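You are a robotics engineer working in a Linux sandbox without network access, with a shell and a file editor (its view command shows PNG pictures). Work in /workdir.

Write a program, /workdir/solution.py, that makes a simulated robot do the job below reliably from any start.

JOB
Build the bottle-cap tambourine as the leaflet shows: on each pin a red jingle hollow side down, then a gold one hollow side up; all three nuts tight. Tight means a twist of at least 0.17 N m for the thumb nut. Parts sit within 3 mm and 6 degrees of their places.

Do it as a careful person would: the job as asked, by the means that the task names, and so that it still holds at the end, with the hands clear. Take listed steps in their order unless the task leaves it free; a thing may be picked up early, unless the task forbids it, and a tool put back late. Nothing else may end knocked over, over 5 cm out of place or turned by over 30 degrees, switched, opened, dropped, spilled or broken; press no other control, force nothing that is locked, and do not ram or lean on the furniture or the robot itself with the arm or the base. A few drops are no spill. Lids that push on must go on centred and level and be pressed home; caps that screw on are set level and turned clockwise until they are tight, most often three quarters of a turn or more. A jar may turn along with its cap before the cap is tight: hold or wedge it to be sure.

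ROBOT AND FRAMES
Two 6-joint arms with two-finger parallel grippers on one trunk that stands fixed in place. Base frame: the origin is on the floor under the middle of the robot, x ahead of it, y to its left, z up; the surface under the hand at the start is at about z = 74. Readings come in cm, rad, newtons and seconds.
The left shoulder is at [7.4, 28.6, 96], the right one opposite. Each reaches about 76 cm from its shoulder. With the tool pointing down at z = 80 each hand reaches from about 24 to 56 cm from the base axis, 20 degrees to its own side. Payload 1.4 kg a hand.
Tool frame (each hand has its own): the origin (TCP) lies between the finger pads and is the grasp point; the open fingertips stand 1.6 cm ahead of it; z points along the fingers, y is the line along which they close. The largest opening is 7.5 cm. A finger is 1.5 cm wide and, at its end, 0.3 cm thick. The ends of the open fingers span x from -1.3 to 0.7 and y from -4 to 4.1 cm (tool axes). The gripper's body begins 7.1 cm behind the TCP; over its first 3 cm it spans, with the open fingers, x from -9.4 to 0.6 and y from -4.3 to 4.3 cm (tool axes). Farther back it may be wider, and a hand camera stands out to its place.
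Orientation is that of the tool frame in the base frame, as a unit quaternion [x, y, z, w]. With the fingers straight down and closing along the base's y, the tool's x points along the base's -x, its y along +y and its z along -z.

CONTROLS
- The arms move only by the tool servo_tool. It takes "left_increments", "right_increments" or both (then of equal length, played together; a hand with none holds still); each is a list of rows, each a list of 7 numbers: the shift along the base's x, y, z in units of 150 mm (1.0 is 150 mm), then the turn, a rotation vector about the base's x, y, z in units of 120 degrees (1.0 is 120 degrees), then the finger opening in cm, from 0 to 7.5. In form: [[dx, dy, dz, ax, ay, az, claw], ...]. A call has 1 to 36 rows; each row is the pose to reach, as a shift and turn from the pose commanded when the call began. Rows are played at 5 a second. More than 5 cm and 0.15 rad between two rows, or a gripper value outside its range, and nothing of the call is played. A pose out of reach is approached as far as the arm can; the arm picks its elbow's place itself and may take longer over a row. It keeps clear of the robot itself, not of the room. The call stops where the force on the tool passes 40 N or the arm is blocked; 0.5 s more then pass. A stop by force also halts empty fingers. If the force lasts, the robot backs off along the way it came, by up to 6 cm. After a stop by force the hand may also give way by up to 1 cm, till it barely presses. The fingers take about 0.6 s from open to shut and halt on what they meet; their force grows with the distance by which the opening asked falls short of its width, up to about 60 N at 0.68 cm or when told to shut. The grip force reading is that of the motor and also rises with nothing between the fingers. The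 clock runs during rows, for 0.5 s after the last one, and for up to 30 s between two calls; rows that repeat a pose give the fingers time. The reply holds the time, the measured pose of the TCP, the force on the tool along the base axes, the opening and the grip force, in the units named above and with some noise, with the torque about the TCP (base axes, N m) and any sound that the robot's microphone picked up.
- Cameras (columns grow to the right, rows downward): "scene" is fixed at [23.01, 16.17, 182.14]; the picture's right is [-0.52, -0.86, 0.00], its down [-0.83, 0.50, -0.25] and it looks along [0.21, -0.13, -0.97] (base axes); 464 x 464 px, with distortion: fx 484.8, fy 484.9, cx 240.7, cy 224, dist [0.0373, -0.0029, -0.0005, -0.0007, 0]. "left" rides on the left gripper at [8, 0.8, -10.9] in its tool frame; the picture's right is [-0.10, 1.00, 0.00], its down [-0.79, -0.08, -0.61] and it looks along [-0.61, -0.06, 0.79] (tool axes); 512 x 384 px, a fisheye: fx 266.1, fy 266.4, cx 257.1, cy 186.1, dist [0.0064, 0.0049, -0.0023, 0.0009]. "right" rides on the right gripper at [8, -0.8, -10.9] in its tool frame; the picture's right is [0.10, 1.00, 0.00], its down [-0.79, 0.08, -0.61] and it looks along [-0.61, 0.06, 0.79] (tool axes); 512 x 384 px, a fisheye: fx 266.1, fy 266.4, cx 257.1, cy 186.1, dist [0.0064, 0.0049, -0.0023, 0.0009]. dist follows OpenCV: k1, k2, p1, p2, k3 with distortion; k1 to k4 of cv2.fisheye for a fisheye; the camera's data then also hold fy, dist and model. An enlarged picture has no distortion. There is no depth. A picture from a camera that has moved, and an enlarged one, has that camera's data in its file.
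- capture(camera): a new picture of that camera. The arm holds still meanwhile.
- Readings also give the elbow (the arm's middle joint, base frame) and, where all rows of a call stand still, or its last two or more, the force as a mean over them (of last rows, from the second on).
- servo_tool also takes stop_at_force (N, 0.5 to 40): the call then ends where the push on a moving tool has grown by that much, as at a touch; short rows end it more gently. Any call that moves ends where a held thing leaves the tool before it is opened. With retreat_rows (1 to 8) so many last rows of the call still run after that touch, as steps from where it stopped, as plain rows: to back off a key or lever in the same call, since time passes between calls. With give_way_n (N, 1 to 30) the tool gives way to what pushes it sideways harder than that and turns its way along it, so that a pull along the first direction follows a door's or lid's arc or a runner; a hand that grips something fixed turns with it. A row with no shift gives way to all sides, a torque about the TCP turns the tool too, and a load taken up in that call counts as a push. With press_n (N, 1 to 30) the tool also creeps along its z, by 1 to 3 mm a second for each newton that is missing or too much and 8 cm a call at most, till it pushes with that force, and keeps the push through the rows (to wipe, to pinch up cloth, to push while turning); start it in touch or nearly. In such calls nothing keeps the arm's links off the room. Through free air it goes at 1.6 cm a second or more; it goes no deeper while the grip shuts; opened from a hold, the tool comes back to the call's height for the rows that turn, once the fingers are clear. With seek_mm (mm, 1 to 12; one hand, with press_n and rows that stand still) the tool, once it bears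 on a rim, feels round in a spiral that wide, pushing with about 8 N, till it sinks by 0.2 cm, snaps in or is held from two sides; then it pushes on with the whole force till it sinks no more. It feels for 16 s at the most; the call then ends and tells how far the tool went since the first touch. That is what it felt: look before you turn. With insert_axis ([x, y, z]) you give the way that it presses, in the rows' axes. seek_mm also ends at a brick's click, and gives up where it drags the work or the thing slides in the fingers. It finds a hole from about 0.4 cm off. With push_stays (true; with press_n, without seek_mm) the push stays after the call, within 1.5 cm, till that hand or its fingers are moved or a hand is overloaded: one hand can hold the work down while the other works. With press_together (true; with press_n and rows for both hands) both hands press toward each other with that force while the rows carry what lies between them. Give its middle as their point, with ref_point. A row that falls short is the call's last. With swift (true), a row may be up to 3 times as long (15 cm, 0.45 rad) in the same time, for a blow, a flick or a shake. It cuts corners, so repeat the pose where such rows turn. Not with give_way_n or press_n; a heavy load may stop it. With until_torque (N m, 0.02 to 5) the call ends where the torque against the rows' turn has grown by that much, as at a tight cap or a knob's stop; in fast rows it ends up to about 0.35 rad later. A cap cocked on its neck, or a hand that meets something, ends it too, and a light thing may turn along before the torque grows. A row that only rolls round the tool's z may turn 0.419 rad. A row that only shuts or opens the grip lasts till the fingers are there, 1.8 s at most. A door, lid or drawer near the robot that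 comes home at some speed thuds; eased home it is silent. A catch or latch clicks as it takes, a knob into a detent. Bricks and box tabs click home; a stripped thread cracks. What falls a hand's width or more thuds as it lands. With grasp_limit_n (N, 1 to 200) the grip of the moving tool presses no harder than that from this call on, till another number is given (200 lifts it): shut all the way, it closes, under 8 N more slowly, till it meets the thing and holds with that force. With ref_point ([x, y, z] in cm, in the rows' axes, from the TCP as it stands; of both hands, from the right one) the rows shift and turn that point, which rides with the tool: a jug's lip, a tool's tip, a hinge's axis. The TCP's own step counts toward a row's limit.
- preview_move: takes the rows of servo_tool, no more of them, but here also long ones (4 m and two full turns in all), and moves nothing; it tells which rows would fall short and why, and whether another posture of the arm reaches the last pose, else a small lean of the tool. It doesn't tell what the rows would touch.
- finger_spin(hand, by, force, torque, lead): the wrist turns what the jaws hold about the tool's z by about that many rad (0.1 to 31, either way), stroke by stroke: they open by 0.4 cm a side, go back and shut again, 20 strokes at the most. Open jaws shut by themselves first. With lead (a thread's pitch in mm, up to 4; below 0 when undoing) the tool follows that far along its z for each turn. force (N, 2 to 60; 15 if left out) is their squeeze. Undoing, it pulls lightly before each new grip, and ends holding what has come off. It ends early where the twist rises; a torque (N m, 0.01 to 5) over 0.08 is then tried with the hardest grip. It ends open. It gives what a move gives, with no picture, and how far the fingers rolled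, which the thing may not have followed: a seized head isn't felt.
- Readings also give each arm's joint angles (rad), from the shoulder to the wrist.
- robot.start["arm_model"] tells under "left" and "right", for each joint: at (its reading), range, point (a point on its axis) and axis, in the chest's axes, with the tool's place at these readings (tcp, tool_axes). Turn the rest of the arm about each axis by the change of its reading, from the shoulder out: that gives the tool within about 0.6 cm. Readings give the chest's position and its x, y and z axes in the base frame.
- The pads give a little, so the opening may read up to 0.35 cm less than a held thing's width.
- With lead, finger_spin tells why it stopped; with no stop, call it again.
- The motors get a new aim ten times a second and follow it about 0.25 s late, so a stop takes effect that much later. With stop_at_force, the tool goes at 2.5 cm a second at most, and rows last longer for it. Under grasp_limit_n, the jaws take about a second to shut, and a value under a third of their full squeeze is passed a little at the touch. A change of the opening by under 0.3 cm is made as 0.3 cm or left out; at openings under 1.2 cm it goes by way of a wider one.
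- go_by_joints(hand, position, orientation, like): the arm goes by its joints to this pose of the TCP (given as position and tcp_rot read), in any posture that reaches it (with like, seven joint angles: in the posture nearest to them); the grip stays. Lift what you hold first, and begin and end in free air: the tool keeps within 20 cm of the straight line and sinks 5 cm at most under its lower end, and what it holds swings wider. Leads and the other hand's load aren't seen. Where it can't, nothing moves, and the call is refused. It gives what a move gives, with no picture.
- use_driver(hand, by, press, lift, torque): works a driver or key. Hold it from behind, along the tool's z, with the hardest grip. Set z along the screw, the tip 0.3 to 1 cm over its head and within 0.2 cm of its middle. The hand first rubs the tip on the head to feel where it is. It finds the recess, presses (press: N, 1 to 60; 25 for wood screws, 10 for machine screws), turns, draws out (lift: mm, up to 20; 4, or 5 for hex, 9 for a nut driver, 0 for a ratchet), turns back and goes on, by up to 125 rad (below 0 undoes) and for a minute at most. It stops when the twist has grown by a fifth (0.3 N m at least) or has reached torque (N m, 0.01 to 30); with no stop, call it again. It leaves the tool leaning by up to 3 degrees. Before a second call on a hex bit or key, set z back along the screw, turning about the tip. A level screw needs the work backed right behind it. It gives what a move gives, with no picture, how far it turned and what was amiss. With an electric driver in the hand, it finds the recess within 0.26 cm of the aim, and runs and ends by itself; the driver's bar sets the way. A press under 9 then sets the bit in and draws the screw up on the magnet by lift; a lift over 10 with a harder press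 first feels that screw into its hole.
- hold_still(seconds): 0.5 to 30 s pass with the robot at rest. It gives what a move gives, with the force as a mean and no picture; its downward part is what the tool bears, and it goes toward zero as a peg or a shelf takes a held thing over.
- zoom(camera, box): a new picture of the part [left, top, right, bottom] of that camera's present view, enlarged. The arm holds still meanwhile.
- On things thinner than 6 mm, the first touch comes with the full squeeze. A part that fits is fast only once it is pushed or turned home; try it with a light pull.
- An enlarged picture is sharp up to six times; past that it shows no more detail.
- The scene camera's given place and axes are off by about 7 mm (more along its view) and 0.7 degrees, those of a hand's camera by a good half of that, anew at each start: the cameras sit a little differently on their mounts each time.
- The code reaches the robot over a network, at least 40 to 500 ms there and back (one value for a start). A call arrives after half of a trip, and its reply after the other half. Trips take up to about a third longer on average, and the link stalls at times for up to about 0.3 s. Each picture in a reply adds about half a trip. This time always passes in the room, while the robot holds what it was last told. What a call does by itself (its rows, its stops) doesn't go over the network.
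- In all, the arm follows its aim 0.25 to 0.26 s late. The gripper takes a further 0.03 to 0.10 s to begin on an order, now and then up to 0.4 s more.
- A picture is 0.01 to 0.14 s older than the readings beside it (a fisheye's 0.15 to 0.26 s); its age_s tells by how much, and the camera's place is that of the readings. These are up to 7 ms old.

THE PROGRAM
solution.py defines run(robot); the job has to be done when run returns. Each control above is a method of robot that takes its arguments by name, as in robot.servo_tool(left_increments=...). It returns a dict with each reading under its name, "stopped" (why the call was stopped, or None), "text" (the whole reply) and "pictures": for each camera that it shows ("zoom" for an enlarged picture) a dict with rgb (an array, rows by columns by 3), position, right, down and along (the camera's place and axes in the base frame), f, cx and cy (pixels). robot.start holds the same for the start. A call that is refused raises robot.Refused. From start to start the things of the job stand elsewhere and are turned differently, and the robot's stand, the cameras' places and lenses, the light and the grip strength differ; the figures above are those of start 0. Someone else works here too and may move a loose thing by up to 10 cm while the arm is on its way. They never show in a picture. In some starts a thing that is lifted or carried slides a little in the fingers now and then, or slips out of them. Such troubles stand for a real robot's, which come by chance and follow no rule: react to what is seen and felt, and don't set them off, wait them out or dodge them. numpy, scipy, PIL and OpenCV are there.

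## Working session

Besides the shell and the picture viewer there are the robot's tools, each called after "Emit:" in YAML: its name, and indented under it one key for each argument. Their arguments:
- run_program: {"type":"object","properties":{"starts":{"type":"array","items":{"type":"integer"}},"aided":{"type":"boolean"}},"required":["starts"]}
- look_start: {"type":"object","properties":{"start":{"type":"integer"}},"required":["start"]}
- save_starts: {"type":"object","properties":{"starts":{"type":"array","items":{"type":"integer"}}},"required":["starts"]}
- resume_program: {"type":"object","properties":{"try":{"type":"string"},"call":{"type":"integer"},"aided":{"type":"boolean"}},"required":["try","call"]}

Start 0 reads:
t: 0.0
left_position: [26.54, 5.83, 95.65]
left_tcp_rot: [0.005, 1.0, -0.006, 0.0]
left_force: [-0.3, 0.3, -0.3]
left_torque: [-0.03, -0.02, -0.03]
left_width: 7.5
left_grip_force: 0.0
left_joint angles: [0.768, 0.284, 0.0, 1.593, 1.257, 1.562, 0.757]
left_elbow: [12.8, 23.49, 121.33]
right_position: [30.77, -25.01, 95.48]
right_tcp_rot: [-0.001, 1.0, -0.005, 0.002]
right_force: [-0.7, -1.1, -0.1]
right_torque: [-0.04, -0.01, -0.01]
right_width: 7.5
right_grip_force: 0.2
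right_joint angles: [0.176, 0.094, 0.0, 1.827, 1.218, 1.581, 0.175]
right_elbow: [10.4, -29.2, 122.31]
chest position: [0.0, -0.01, 96.0]
chest axes: [[1.0, 0.0, 0.0], [0.0, 1.0, 0.0], [0.0, 0.0, 1.0]]
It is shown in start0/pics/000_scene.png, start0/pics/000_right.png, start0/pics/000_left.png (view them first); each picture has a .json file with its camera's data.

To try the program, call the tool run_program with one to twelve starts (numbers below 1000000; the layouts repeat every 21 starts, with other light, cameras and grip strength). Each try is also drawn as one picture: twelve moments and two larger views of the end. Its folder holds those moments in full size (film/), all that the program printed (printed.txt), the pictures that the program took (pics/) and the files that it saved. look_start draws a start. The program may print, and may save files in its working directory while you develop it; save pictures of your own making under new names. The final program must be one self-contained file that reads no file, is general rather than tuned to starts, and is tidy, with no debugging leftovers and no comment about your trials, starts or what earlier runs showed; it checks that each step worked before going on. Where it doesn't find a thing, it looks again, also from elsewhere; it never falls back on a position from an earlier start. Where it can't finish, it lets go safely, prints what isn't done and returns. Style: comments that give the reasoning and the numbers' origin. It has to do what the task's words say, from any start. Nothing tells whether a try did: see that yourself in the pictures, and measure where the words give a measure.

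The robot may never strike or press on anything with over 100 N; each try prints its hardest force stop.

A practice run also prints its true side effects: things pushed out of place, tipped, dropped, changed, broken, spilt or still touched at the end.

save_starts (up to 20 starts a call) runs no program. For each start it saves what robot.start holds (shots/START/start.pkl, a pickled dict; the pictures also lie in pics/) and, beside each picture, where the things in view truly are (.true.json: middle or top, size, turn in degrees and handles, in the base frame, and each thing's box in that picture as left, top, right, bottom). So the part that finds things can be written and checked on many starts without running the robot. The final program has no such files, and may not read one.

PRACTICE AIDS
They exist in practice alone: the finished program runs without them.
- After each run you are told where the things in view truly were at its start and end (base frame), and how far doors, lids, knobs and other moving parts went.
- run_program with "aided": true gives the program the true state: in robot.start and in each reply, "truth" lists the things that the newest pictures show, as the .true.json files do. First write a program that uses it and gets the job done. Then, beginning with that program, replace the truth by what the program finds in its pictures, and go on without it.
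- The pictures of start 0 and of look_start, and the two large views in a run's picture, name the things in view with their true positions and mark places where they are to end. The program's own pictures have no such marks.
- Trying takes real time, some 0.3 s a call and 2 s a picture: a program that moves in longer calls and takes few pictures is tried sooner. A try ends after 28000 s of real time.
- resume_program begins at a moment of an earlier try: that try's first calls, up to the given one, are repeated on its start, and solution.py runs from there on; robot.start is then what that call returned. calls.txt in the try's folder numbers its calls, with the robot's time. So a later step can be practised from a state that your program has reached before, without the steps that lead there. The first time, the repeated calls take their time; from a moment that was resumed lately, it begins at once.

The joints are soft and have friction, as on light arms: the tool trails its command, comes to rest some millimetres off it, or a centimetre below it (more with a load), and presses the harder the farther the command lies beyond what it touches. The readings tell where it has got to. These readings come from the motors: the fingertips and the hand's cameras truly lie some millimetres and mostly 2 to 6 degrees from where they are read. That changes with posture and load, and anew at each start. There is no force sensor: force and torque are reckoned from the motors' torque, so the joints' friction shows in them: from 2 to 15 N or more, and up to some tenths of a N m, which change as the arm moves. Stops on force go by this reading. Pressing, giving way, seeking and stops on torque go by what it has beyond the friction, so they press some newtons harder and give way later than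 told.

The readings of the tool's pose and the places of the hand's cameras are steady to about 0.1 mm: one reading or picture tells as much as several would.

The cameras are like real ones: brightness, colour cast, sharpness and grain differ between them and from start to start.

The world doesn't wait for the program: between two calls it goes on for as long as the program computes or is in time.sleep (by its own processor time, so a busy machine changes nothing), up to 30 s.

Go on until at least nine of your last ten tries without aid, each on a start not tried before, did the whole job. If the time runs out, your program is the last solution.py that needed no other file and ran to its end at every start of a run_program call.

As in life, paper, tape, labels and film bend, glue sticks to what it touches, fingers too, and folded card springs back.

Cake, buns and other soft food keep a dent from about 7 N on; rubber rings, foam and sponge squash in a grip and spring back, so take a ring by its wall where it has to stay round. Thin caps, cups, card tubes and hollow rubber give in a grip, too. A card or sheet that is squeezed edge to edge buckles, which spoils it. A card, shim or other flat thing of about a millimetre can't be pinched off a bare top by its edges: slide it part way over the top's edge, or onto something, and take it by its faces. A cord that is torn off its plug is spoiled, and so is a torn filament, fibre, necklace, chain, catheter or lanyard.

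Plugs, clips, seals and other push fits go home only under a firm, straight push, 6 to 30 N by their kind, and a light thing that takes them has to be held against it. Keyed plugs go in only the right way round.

```bash
cd /workdir; ls -laR . | head -50; cat start0/pics/*.json; nproc; free -g; python3 -c "import numpy, scipy, cv2, PIL; print(numpy.__version__, scipy.__version__, cv2.__version__, PIL.__version__)"; python3 --version
```

```text
.:
total 16
drwxr-xr-x  4 agent agent 4096 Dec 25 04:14 .
drwxr-xr-x 22 root  root  4096 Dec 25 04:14 ..
drwxr-xr-x  2 agent agent 4096 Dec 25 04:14 pics
drwxr-xr-x  3 agent agent 4096 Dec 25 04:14 start0

./pics:
total 8
drwxr-xr-x 2 agent agent 4096 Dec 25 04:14 .
drwxr-xr-x 4 agent agent 4096 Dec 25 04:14 ..

./start0:
total 12
drwxr-xr-x 3 agent agent 4096 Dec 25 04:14 .
drwxr-xr-x 4 agent agent 4096 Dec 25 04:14 ..
drwxr-xr-x 2 agent agent 4096 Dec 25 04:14 pics

./start0/pics:
total 820
drwxr-xr-x 2 agent agent   4096 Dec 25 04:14 .
drwxr-xr-x 3 agent agent   4096 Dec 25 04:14 ..
-rw-r--r-- 1 agent agent    271 Jan  1  1970 000_left.json
-rw-r--r-- 1 agent agent 242752 Jan  1  1970 000_left.png
-rw-r--r-- 1 agent agent    273 Jan  1  1970 000_right.json
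-rw-r--r-- 1 agent agent 238495 Jan  1  1970 000_right.png
-rw-r--r-- 1 agent agent    275 Jan  1  1970 000_scene.json
-rw-r--r-- 1 agent agent 331084 Jan  1  1970 000_scene.png
{"position": [18.54, 6.87, 106.52], "right": [0.109, 0.994, -0.0126], "down": [0.7849, -0.0783, 0.6146], "along": [0.6099, -0.0769, -0.7887], "f": 266.1, "cx": 257.1, "cy": 186.1, "fy": 266.4, "dist": [0.0064, 0.0049, -0.0023, 0.0009], "model": "fisheye", "age_s": 0.244}{"position": [22.65, -25.67, 106.31], "right": [-0.0982, 0.9951, -0.011], "down": [0.7834, 0.0841, 0.6158], "along": [0.6137, 0.0519, -0.7879], "f": 266.1, "cx": 257.1, "cy": 186.1, "fy": 266.4, "dist": [0.0064, 0.0049, -0.0023, 0.0009], "model": "fisheye", "age_s": 0.194}{"position": [23.01, 16.17, 182.14], "right": [-0.517, -0.856, 0.0], "down": [-0.8293, 0.5009, -0.2479], "along": [0.2122, -0.1282, -0.9688], "f": 484.8, "cx": 240.7, "cy": 224.0, "fy": 484.9, "dist": [0.0373, -0.0029, -0.0005, -0.0007, 0], "model": "radial", "age_s": 0.074}2
               total        used        free      shared  buff/cache   available
Mem:               3           0           3           0           0           3
Swap:              0           0           0
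2.3.5 1.16.1 4.12.0 12.3.0
Python 3.13.15
```

View /workdir/start0/pics/000_scene.png

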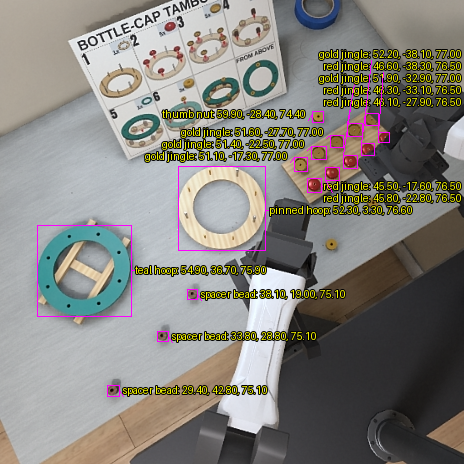

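View /workdir/start0/pics/000_right.png

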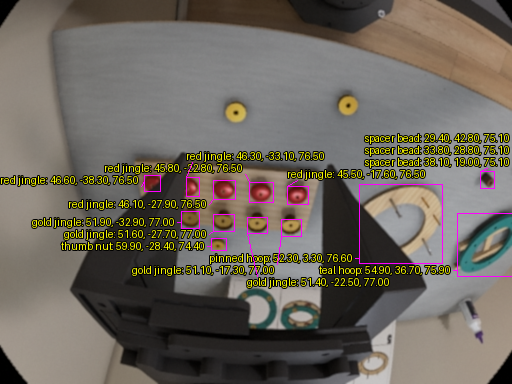

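View /workdir/start0/pics/000_left.png

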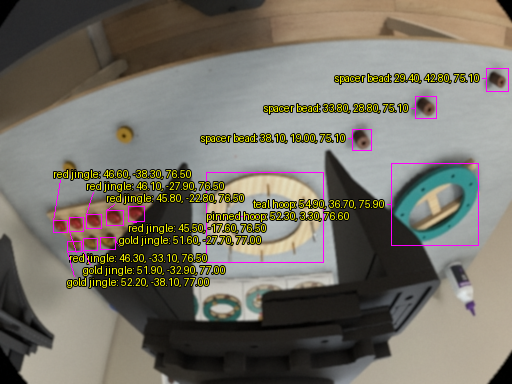

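Emit:
save_starts:
  starts: [0,1,2,3,4,5,6,7,8,9,10,11,12,13,14,15,16,17,18,19]

```text
shots/0: start.pkl, pics/000_scene.true.json, pics/000_right.true.json, pics/000_left.true.json
shots/1: start.pkl, pics/000_scene.true.json, pics/000_right.true.json, pics/000_left.true.json
shots/2: start.pkl, pics/000_scene.true.json, pics/000_right.true.json, pics/000_left.true.json
shots/3: start.pkl, pics/000_scene.true.json, pics/000_right.true.json, pics/000_left.true.json
shots/4: start.pkl, pics/000_scene.true.json, pics/000_right.true.json, pics/000_left.true.json
shots/5: start.pkl, pics/000_scene.true.json, pics/000_right.true.json, pics/000_left.true.json
shots/6: start.pkl, pics/000_scene.true.json, pics/000_right.true.json, pics/000_left.true.json
shots/7: start.pkl, pics/000_scene.true.json, pics/000_right.true.json, pics/000_left.true.json
shots/8: start.pkl, pics/000_scene.true.json, pics/000_right.true.json, pics/000_left.true.json
shots/9: start.pkl, pics/000_scene.true.json, pics/000_right.true.json, pics/000_left.true.json
shots/10: start.pkl, pics/000_scene.true.json, pics/000_right.true.json, pics/000_left.true.json
shots/11: start.pkl, pics/000_scene.true.json, pics/000_right.true.json, pics/000_left.true.json
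shots/12: start.pkl, pics/000_scene.true.json, pics/000_right.true.json, pics/000_left.true.json
shots/13: start.pkl, pics/000_scene.true.json, pics/000_right.true.json, pics/000_left.true.json
shots/14: start.pkl, pics/000_scene.true.json, pics/000_right.true.json, pics/000_left.true.json
shots/15: start.pkl, pics/000_scene.true.json, pics/000_right.true.json, pics/000_left.true.json
shots/16: start.pkl, pics/000_scene.true.json, pics/000_right.true.json, pics/000_left.true.json
shots/17: start.pkl, pics/000_scene.true.json, pics/000_right.true.json, pics/000_left.true.json
shots/18: start.pkl, pics/000_scene.true.json, pics/000_right.true.json, pics/000_left.true.json
shots/19: start.pkl, pics/000_scene.true.json, pics/000_right.true.json, pics/000_left.true.json
```

```bash
cd /workdir; cat > solution.py <<'EOF'
import numpy as np, pickle
def run(robot):
    s = robot.start
    print({k: v for k, v in s.items() if k not in ('pictures',)})
    for box in ([60,0,290,170],[70,20,180,130],[160,0,270,110],[90,70,200,180],[180,40,290,150],[170,160,270,260],[30,215,140,325],[275,100,395,220]):
        r = robot.zoom(camera='scene', box=box)
        print({k:(v if k!='rgb' else v.shape) for k,v in r['pictures']['zoom'].items()})
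    print(r['text'])
EOF
```

```text
(no output)
```

Emit:
run_program:
  starts: [0]
  aided: true

```text
start 0: the program ran to its end; ended at 3 s after 8 calls; force stops 0; side effects: none; picture: runs/002_start0/film.png
truly, at the start (base frame, cm): pinned hoop middle [52.3, 3.3, 76.6], turned -12.0 degrees; teal hoop middle [54.9, 36.7, 75.9], turned -49.0 degrees; red jingle middle [45.5, -17.6, 76.5], turned -87.0 degrees; gold jingle middle [51.1, -17.3, 77.0], turned -87.0 degrees; red jingle middle [45.8, -22.8, 76.5], turned -64.0 degrees; gold jingle middle [51.4, -22.5, 77.0], turned -64.0 degrees; red jingle middle [46.1, -27.9, 76.5], turned -41.0 degrees; gold jingle middle [51.6, -27.7, 77.0], turned -41.0 degrees; red jingle middle [46.3, -33.1, 76.5], turned -18.0 degrees; gold jingle middle [51.9, -32.9, 77.0], turned -18.0 degrees; red jingle middle [46.6, -38.3, 76.5], turned 5.0 degrees; gold jingle middle [52.2, -38.1, 77.0], turned 5.0 degrees; spacer bead middle [38.1, 19.0, 75.1], turned 92.0 degrees; spacer bead middle [33.8, 28.8, 75.1], turned -78.0 degrees; spacer bead middle [29.4, 42.8, 75.1], turned 142.0 degrees; thumb nut middle [59.9, -28.4, 74.4], turned -130.0 degrees
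truly, at the end (base frame, cm): pinned hoop middle [52.3, 3.3, 76.6], turned -12.0 degrees; teal hoop middle [54.9, 36.7, 75.9], turned -49.0 degrees; red jingle middle [45.5, -17.6, 76.5], turned -87.0 degrees; gold jingle middle [51.1, -17.3, 77.0], turned -87.0 degrees; red jingle middle [45.8, -22.8, 76.5], turned -64.0 degrees; gold jingle middle [51.4, -22.5, 77.0], turned -64.0 degrees; red jingle middle [46.1, -27.9, 76.5], turned -41.0 degrees; gold jingle middle [51.6, -27.7, 77.0], turned -41.0 degrees; red jingle middle [46.3, -33.1, 76.5], turned -18.0 degrees; gold jingle middle [51.9, -32.9, 77.0], turned -18.0 degrees; red jingle middle [46.6, -38.3, 76.5], turned 5.0 degrees; gold jingle middle [52.2, -38.1, 77.0], turned 5.0 degrees; spacer bead middle [38.1, 19.0, 75.1], turned 92.0 degrees; spacer bead middle [33.8, 28.8, 75.1], turned -78.0 degrees; spacer bead middle [29.4, 42.8, 75.1], turned 142.0 degrees; thumb nut middle [59.9, -28.4, 74.4], turned -130.0 degrees
24.83, 23.53], [38.99, -24.14, 16.14], [35.12, -24.87, 12.6]], 'axis': [[0.0, 0.0, 1.0], [-0.1748, 0.9846, 0.0], [0.0, 0.0, 0.0], [-0.1748, 0.9846, 0.0], [-0.1748, 0.9846, 0.0], [-0.9846, -0.1748, -0.0025], [0.0043, -0.0097, -0.9999]], 'slides': [False, False, False, False, False, False, False], 'tcp': [30.77, -25.0, -0.52], 'tool_axes': [[-1.0, -0.0017, -0.0043], [-0.0017, 1.0, -0.0097], [0.0043, -0.0097, -0.9999]]}}}
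{'position': array([ 23.01,  16.17, 182.14]), 'right': array([-0.517, -0.856,  0.   ]), 'down': array([-0.8293,  0.5009, -0.2479]), 'along': array([ 0.2122, -0.1282, -0.9688]), 'f': 982.9, 'cx': 363.9, 'cy': 485.3, 'age_s': 0.101, 'rgb': (464, 464, 3)}
{'position': array([ 23.01,  16.17, 182.14]), 'right': array([-0.517, -0.856,  0.   ]), 'down': array([-0.8293,  0.5009, -0.2479]), 'along': array([ 0.2122, -0.1282, -0.9688]), 'f': 2057.7, 'cx': 719.3, 'cy': 859.6, 'age_s': 0.093, 'rgb': (464, 464, 3)}
{'position': array([ 23.01,  16.17, 182.14]), 'right': array([-0.517, -0.856,  0.   ]), 'down': array([-0.8293,  0.5009, -0.2479]), 'along': array([ 0.2122, -0.1282, -0.9688]), 'f': 2051.5, 'cx': 340.1, 'cy': 942.2, 'age_s': 0.064, 'rgb': (464, 464, 3)}
{'position': array([ 23.01,  16.17, 182.14]), 'right': array([-0.517, -0.856,  0.   ]), 'down': array([-0.8293,  0.5009, -0.2479]), 'along': array([ 0.2122, -0.1282, -0.9688]), 'f': 2053.0, 'cx': 635.3, 'cy': 649.3, 'age_s': 0.102, 'rgb': (464, 464, 3)}
{'position': array([ 23.01,  16.17, 182.14]), 'right': array([-0.517, -0.856,  0.   ]), 'down': array([-0.8293,  0.5009, -0.2479]), 'along': array([ 0.2122, -0.1282, -0.9688]), 'f': 2048.4, 'cx': 256.0, 'cy': 774.2, 'age_s': 0.074, 'rgb': (464, 464, 3)}
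{'position': array([ 23.01,  16.17, 182.14]), 'right': array([-0.517, -0.856,  0.   ]), 'down': array([-0.8293,  0.5009, -0.2479]), 'along': array([ 0.2122, -0.1282, -0.9688]), 'f': 2251.2, 'cx': 328.0, 'cy': 296.8, 'age_s': 0.112, 'rgb': (464, 464, 3)}
{'position': array([ 23.01,  16.17, 182.14]), 'right': array([-0.517, -0.856,  0.   ]), 'down': array([-0.8293,  0.5009, -0.2479]), 'along': array([ 0.2122, -0.1282, -0.9688]), 'f': 2051.5, 'cx': 886.6, 'cy': 37.9, 'age_s': 0.093, 'rgb': (464, 464, 3)}
{'position': array([ 23.01,  16.17, 182.14]), 'right': array([-0.517, -0.856,  0.   ]), 'down': array([-0.8293,  0.5009, -0.2479]), 'along': array([ 0.2122, -0.1282, -0.9688]), 'f': 1880.4, 'cx': -132.9, 'cy': 479.4, 'age_s': 0.075, 'rgb': (464, 464, 3)}
3.88 times; it has an f, cx and cy of its own
```

```bash
cd /workdir; ls -R runs | head -50; cat runs/002_start0/printed.txt | head -c 7000; cat shots/0/pics/000_scene.true.json
```

```text
runs:
002_start0

runs/002_start0:
calls.txt
film
film.png
pics
printed.txt
solution.py

runs/002_start0/film:
00_0s.png
01_0s.png
02_0s.png
03_0s.png
04_0s.png
05_0s.png
06_3s.png
07_3s.png
08_3s.png
09_3s.png
10_3s.png
11_3s.png

runs/002_start0/pics:
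000_left.json
000_left.png
000_right.json
000_right.png
000_scene.json
000_scene.png
001_zoom.json
001_zoom.png
002_zoom.json
002_zoom.png
003_zoom.json
003_zoom.png
004_zoom.json
004_zoom.png
005_zoom.json
005_zoom.png
006_zoom.json
006_zoom.png
007_zoom.json
007_zoom.png
008_zoom.json
008_zoom.png
{'stopped': None, 'text': 't: 0.0\nleft_position: [26.54, 5.83, 95.65]\nleft_tcp_rot: [0.005, 1.0, -0.006, 0.0]\nleft_force: [-0.3, 0.3, -0.3]\nleft_torque: [-0.03, -0.02, -0.03]\nleft_width: 7.5\nleft_grip_force: 0.0\nleft_joint angles: [0.768, 0.284, 0.0, 1.593, 1.257, 1.562, 0.757]\nleft_elbow: [12.8, 23.49, 121.33]\nright_position: [30.77, -25.01, 95.48]\nright_tcp_rot: [-0.001, 1.0, -0.005, 0.002]\nright_force: [-0.7, -1.1, -0.1]\nright_torque: [-0.04, -0.01, -0.01]\nright_width: 7.5\nright_grip_force: 0.2\nright_joint angles: [0.176, 0.094, 0.0, 1.827, 1.218, 1.581, 0.175]\nright_elbow: [10.4, -29.2, 122.31]\nchest position: [0.0, -0.01, 96.0]\nchest axes: [[1.0, 0.0, 0.0], [0.0, 1.0, 0.0], [0.0, 0.0, 1.0]]', 't': 0.0, 'left_position': [26.54, 5.83, 95.65], 'left_tcp_rot': [0.005, 1.0, -0.006, 0.0], 'left_force': [-0.3, 0.3, -0.3], 'left_torque': [-0.03, -0.02, -0.03], 'left_width': 7.5, 'left_grip_force': 0.0, 'left_joint angles': [0.768, 0.284, 0.0, 1.593, 1.257, 1.562, 0.757], 'left_elbow': [12.8, 23.49, 121.33], 'right_position': [30.77, -25.01, 95.48], 'right_tcp_rot': [-0.001, 1.0, -0.005, 0.002], 'right_force': [-0.7, -1.1, -0.1], 'right_torque': [-0.04, -0.01, -0.01], 'right_width': 7.5, 'right_grip_force': 0.2, 'right_joint angles': [0.176, 0.094, 0.0, 1.827, 1.218, 1.581, 0.175], 'right_elbow': [10.4, -29.2, 122.31], 'chest position': [0.0, -0.01, 96.0], 'chest axes': [[1.0, 0.0, 0.0], [0.0, 1.0, 0.0], [0.0, 0.0, 1.0]], 'truth': [{'name': 'pinned hoop', 'centre':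 [52.3, 3.3, 76.6], 'size': [20.0, 20.0, 5.3], 'yaw': -12.0, 'tilt': 0, 'foot_top_z': [74.0, 79.3]}, {'name': 'teal hoop', 'centre': [54.9, 36.7, 75.9], 'size': [20.0, 20.0, 0.9], 'yaw': -49.0, 'tilt': 0, 'foot_top_z': [75.5, 76.4]}, {'name': 'red jingle', 'centre': [45.5, -17.6, 76.5], 'size': [3.2, 3.2, 0.6], 'yaw': -87.0, 'tilt': 0, 'foot_top_z': [76.2, 76.8]}, {'name': 'gold jingle', 'centre': [51.1, -17.3, 77.0], 'size': [3.2, 3.2, 0.7], 'yaw': -87.0, 'tilt': 0, 'foot_top_z': [76.7, 77.3]}, {'name': 'red jingle', 'centre': [45.8, -22.8, 76.5], 'size': [3.2, 3.2, 0.6], 'yaw': -64.0, 'tilt': 0, 'foot_top_z': [76.2, 76.8]}, {'name': 'gold jingle', 'centre': [51.4, -22.5, 77.0], 'size': [3.2, 3.2, 0.7], 'yaw': -64.0, 'tilt': 0, 'foot_top_z': [76.7, 77.3]}, {'name': 'red jingle', 'centre': [46.1, -27.9, 76.5], 'size': [3.2, 3.2, 0.6], 'yaw': -41.0, 'tilt': 0, 'foot_top_z': [76.2, 76.8]}, {'name': 'gold jingle', 'centre': [51.6, -27.7, 77.0], 'size': [3.2, 3.2, 0.7], 'yaw': -41.0, 'tilt': 0, 'foot_top_z': [76.7, 77.3]}, {'name': 'red jingle', 'centre': [46.3, -33.1, 76.5], 'size': [3.2, 3.2, 0.6], 'yaw': -18.0, 'tilt': 0, 'foot_top_z': [76.2, 76.8]}, {'name': 'gold jingle', 'centre': [51.9, -32.9, 77.0], 'size': [3.2, 3.2, 0.7], 'yaw': -18.0, 'tilt': 0, 'foot_top_z': [76.7, 77.3]}, {'name': 'red jingle', 'centre': [46.6, -38.3, 76.5], 'size': [3.2, 3.2, 0.6], 'yaw': 5.0, 'tilt': 0, 'foot_top_z': [76.2, 76.8]}, {'name': 'gold jingle', 'centre': [52.2, -38.1, 77.0], 'size': [3.2, 3.2, 0.7], 'yaw': 5.0, 'tilt': 0, 'foot_top_z': [76.7, 77.3]}, {'name': 'spacer bead', 'centre': [38.1, 19.0, 75.1], 'size': [2.0, 2.0, 2.2], 'yaw': 92.0, 'tilt': 0, 'foot_top_z': [74.0, 76.2]}, {'name': 'spacer bead', 'centre': [33.8, 28.8, 75.1], 'size': [2.0, 2.0, 2.2], 'yaw': -78.0, 'tilt': 0,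 'foot_top_z': [74.0, 76.2]}, {'name': 'spacer bead', 'centre': [29.4, 42.8, 75.1], 'size': [2.0, 2.0, 2.2], 'yaw': 142.0, 'tilt': 0, 'foot_top_z': [74.0, 76.2]}, {'name': 'thumb nut', 'centre': [59.9, -28.4, 74.4], 'size': [2.5, 2.5, 0.9], 'yaw': -130.0, 'tilt': 0, 'foot_top_z': [74.0, 74.9]}], 'arm_model': {'left': {'at': [0.7676, 0.28379, 0.0, 1.59331, 1.25594, 1.56277, 0.75712], 'range': [[-2.58309, 3.01942], [-1.53589, 2.05949], [0.0, 0.0], [0.03491, 3.05433], [-1.53589, 1.53589], [0.03491, 3.10669], [-2.05949, 2.05949]], 'point': [[6.0, 30.0, -4.09], [7.44, 28.61, 0.0], [7.44, 28.61, 0.0], [12.76, 23.48, 25.34], [30.87, 6.0, 23.68], [33.76, 3.22, 16.31], [30.92, 5.92, 12.75]], 'axis': [[0.0, 0.0, -1.0], [0.6944, 0.7196, 0.0], [0.0, 0.0, 0.0], [0.6944, 0.7196, 0.0], [0.6944, 0.7196, 0.0], [0.7196, -0.6943, 0.0086], [-0.0005, 0.0118, 0.9999]], 'slides': [False, False, False, False, False, False, False], 'tcp': [26.53, 5.81, -0.35], 'tool_axes': [[-0.9999, 0.0105, -0.0007], [0.0105, 0.9999, -0.0118], [0.0005, -0.0118, -0.9999]]}, 'right': {'at': [0.17575, 0.09355, 0.0, 1.82701, 1.21841, 1.58109, 0.17401], 'range': [[-2.58309, 3.01942], [-1.53589, 2.05949], [0.0, 0.0], [0.03491, 3.05433], [-1.53589, 1.53589], [0.03491, 3.10669], [-2.05949, 2.05949]], 'point': [[6.0, -30.0, -4.09], [7.97, -29.65, 0.0], [7.97, -29.65, 0.0], [10.39, -29.22, 26.28], [35.08, -24.83, 23.53], [38.99, -24.14, 16.14], [35.12, -24.87, 12.6]], 'axis': [[0.0, 0.0, 1.0], [-0.1748, 0.9846, 0.0], [0.0, 0.0, 0.0], [-0.1748, 0.9846, 0.0], [-0.1748, 0.9846, 0.0], [-0.9846, -0.1748, -0.0025], [0.0043, -0.0097, -0.9999]], 'slides': [False, False, False, False, False, False, False], 'tcp': [30.77, -25.0, -0.52], 'tool_axes': [[-1.0, -0.0017, -0.0043], [-0.0017, 1.0, -0.0097], [0.0043, -0.0097, -0.9999]]}}}
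{'position': array([ 23.01,  16.17, 182.14]), 'right': array([-0.517, -0.856,  0.   ]), 'down': array([-0.8293,  0.5009, -0.2479]), 'along': array([ 0.2122, -0.1282, -0.9688]), 'f': 982.9, 'cx': 363.9, 'cy': 485.3, 'age_s': 0.101, 'rgb': (464, 464, 3)}
{'position': array([ 23.01,  16.17, 182.14]), 'right': array([-0.517, -0.856,  0.   ]), 'down': array([-0.8293,  0.5009, -0.2479]), 'along': array([ 0.2122, -0.1282, -0.9688]), 'f': 2057.7, 'cx': 719.3, 'cy': 859.6, 'age_s': 0.093, 'rgb': (464, 464, 3)}
{'position': array([ 23.01,  16.17, 182.14]), 'right': array([-0.517, -0.856,  0.   ]), 'down': array([-0.8293,  0.5009, -0.2479]), 'along': array([ 0.2122, -0.1282, -0.9688]), 'f': 2051.5, 'cx': 340.1, 'cy': 942.2, 'age_s': 0.064, 'rgb': (464, 464, 3)}
{'position': array([ 23.01,  16.17, 182.14]), 'right': array([-0.517, -0.856,  0.   ]), 'down': array([-0.8293,  0.5009, -0.2479]), 'along': array([ 0.2122, -0.1282, -0.9688]), 'f': 2053.0, 'cx': 635.3, 'cy': 649.3, 'age_s': 0.102, 'rgb': (464, 464, 3)}
{'position': array([ 23.01,  16.17, 182.14]), 'right': array([-0.517, -0.856,  0.   ]), 'down': array([-0.8293,  0.5009, -0.2479]), 'along': array([ 0.2122, -0.1282, -0.9688]), 'f': 2048.4, 'cx': 256.0, 'cy': 774.2, 'age_s': 0.074, 'rgb': (464, 464, 3)}
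{'position': array([ 23.01,  16.17, 182.14]), 'right': array([-0.517, -0.856,  0.   ]), 'down': array([-0.8293,  0.5009, -0.2479]), 'along': array([ 0.2122, -0.1282, -0.9688]), 'f': 2251.2, 'cx': 328.0, 'cy': 296.8, 'age_s': 0.112, 'rgb': (464, 464, 3)}
{'position': array([ 23.01,  16.17, 182.14]), 'right': array([-0.517, -0.856,  0.   ]), 'down': array([-0.8293,  0.5009, -0.2479]), 'along': array([ 0.2122, -0.1282, -0.9688]), 'f': 2051.5, 'cx': 886.6, 'cy': 37.9, 'age_s': 0.093, 'rgb': (464, 464, 3)}
{'position': array([ 23.01,  16.17, 182.14]), 'right': array([-0.517, -0.856,  0.   ]), 'down': array([-0.8293,  0.5009{"time_s": 0.0, "things": [{"name": "pinned hoop", "centre": [52.3, 3.3, 76.6], "size": [20.0, 20.0, 5.3], "yaw": -12.0, "tilt": 0, "foot_top_z": [74.0, 79.3], "box": [178, 166, 265, 250]}, {"name": "teal hoop", "centre": [54.9, 36.7, 75.9], "size": [20.0, 20.0, 0.9], "yaw": -49.0, "tilt": 0, "foot_top_z": [75.5, 76.4], "box": [37, 225, 131, 316]}, {"name": "red jingle", "centre": [45.5, -17.6, 76.5], "size": [3.2, 3.2, 0.6], "yaw": -87.0, "tilt": 0, "foot_top_z": [76.2, 76.8], "box": [307, 178, 321, 192]}, {"name": "gold jingle", "centre": [51.1, -17.3, 77.0], "size": [3.2, 3.2, 0.7], "yaw": -87.0, "tilt": 0, "foot_top_z": [76.7, 77.3], "box": [294, 157, 307, 171]}, {"name": "red jingle", "centre": [45.8, -22.8, 76.5], "size": [3.2, 3.2, 0.6], "yaw": -64.0, "tilt": 0, "foot_top_z": [76.2, 76.8], "box": [325, 167, 339, 180]}, {"name": "gold jingle", "centre": [51.4, -22.5, 77.0], "size": [3.2, 3.2, 0.7], "yaw": -64.0, "tilt": 0, "foot_top_z": [76.7, 77.3], "box": [311, 146, 326, 159]}, {"name": "red jingle", "centre": [46.1, -27.9, 76.5], "size": [3.2, 3.2, 0.6], "yaw": -41.0, "tilt": 0, "foot_top_z": [76.2, 76.8], "box": [343, 155, 357, 168]}, {"name": "gold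 jingle", "centre": [51.6, -27.7, 77.0], "size": [3.2, 3.2, 0.7], "yaw": -41.0, "tilt": 0, "foot_top_z": [76.7, 77.3], "box": [330, 135, 343, 147]}, {"name": "red jingle", "centre": [46.3, -33.1, 76.5], "size": [3.2, 3.2, 0.6], "yaw": -18.0, "tilt": 0, "foot_top_z": [76.2, 76.8], "box": [361, 143, 374, 155]}, {"name": "gold jingle", "centre": [51.9, -32.9, 77.0], "size": [3.2, 3.2, 0.7], "yaw": -18.0, "tilt": 0, "foot_top_z": [76.7, 77.3], "box": [347, 123, 362, 136]}, {"name": "red jingle", "centre": [46.6, -38.3, 76.5], "size": [3.2, 3.2, 0.6], "yaw": 5.0, "tilt": 0, "foot_top_z": [76.2, 76.8], "box": [378, 132, 389, 142]}, {"name": "gold jingle", "centre": [52.2, -38.1, 77.0], "size": [3.2, 3.2, 0.7], "yaw": 5.0, "tilt": 0, "foot_top_z": [76.7, 77.3], "box": [365, 113, 378, 125]}, {"name": "spacer bead", "centre": [38.1, 19.0, 75.1], "size": [2.0, 2.0, 2.2], "yaw": 92.0, "tilt": 0, "foot_top_z": [74.0, 76.2], "box": [187, 289, 197, 299]}, {"name": "spacer bead", "centre": [33.8, 28.8, 75.1], "size": [2.0, 2.0, 2.2], "yaw": -78.0, "tilt": 0, "foot_top_z": [74.0, 76.2], "box": [157, 331, 168, 341]}, {"name": "spacer bead", "centre": [29.4, 42.8, 75.1], "size": [2.0, 2.0, 2.2], "yaw": 142.0, "tilt": 0, "foot_top_z": [74.0, 76.2], "box": [107, 385, 119, 396]}, {"name": "thumb nut", "centre": [59.9, -28.4, 74.4], "size": [2.5, 2.5, 0.9], "yaw": -130.0, "tilt": 0, "foot_top_z": [74.0, 74.9], "box": [312, 111, 323, 122]}]}
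```

```bash
cd /workdir; mkdir -p tmp; cat > mont.py <<'EOF'
import sys
from PIL import Image, ImageDraw
def mont(files, out, cols=2, scale=1.0, label=True):
    ims=[Image.open(f).convert('RGB') for f in files]
    w=max(i.width for i in ims); h=max(i.height for i in ims)
    w=int(w*scale); h=int(h*scale)
    rows=(len(ims)+cols-1)//cols
    M=Image.new('RGB',(w*cols,h*rows))
    for k,i in enumerate(ims):
        i=i.resize((int(i.width*scale),int(i.height*scale)),Image.LANCZOS)
        if label:
            d=ImageDraw.Draw(i); t='/'.join(files[k].split('/')[-3:]).replace('/pics/','/'); d.rectangle([0,0,6*len(t)+2,11],fill=(0,0,0)); d.text((1,0),t,fill=(255,255,0))
        M.paste(i,((k%cols)*w,(k//cols)*h))
    M.save(out)
if __name__=='__main__':
    mont(sys.argv[4:],sys.argv[1],int(sys.argv[2]),float(sys.argv[3]))
EOF
python3 mont.py tmp/a.png 2 1.6 runs/002_start0/pics/00[2-5]_zoom.png; python3 mont.py tmp/b.png 2 1.6 runs/002_start0/pics/00[1678]_zoom.png
```

```text
(no output)
```

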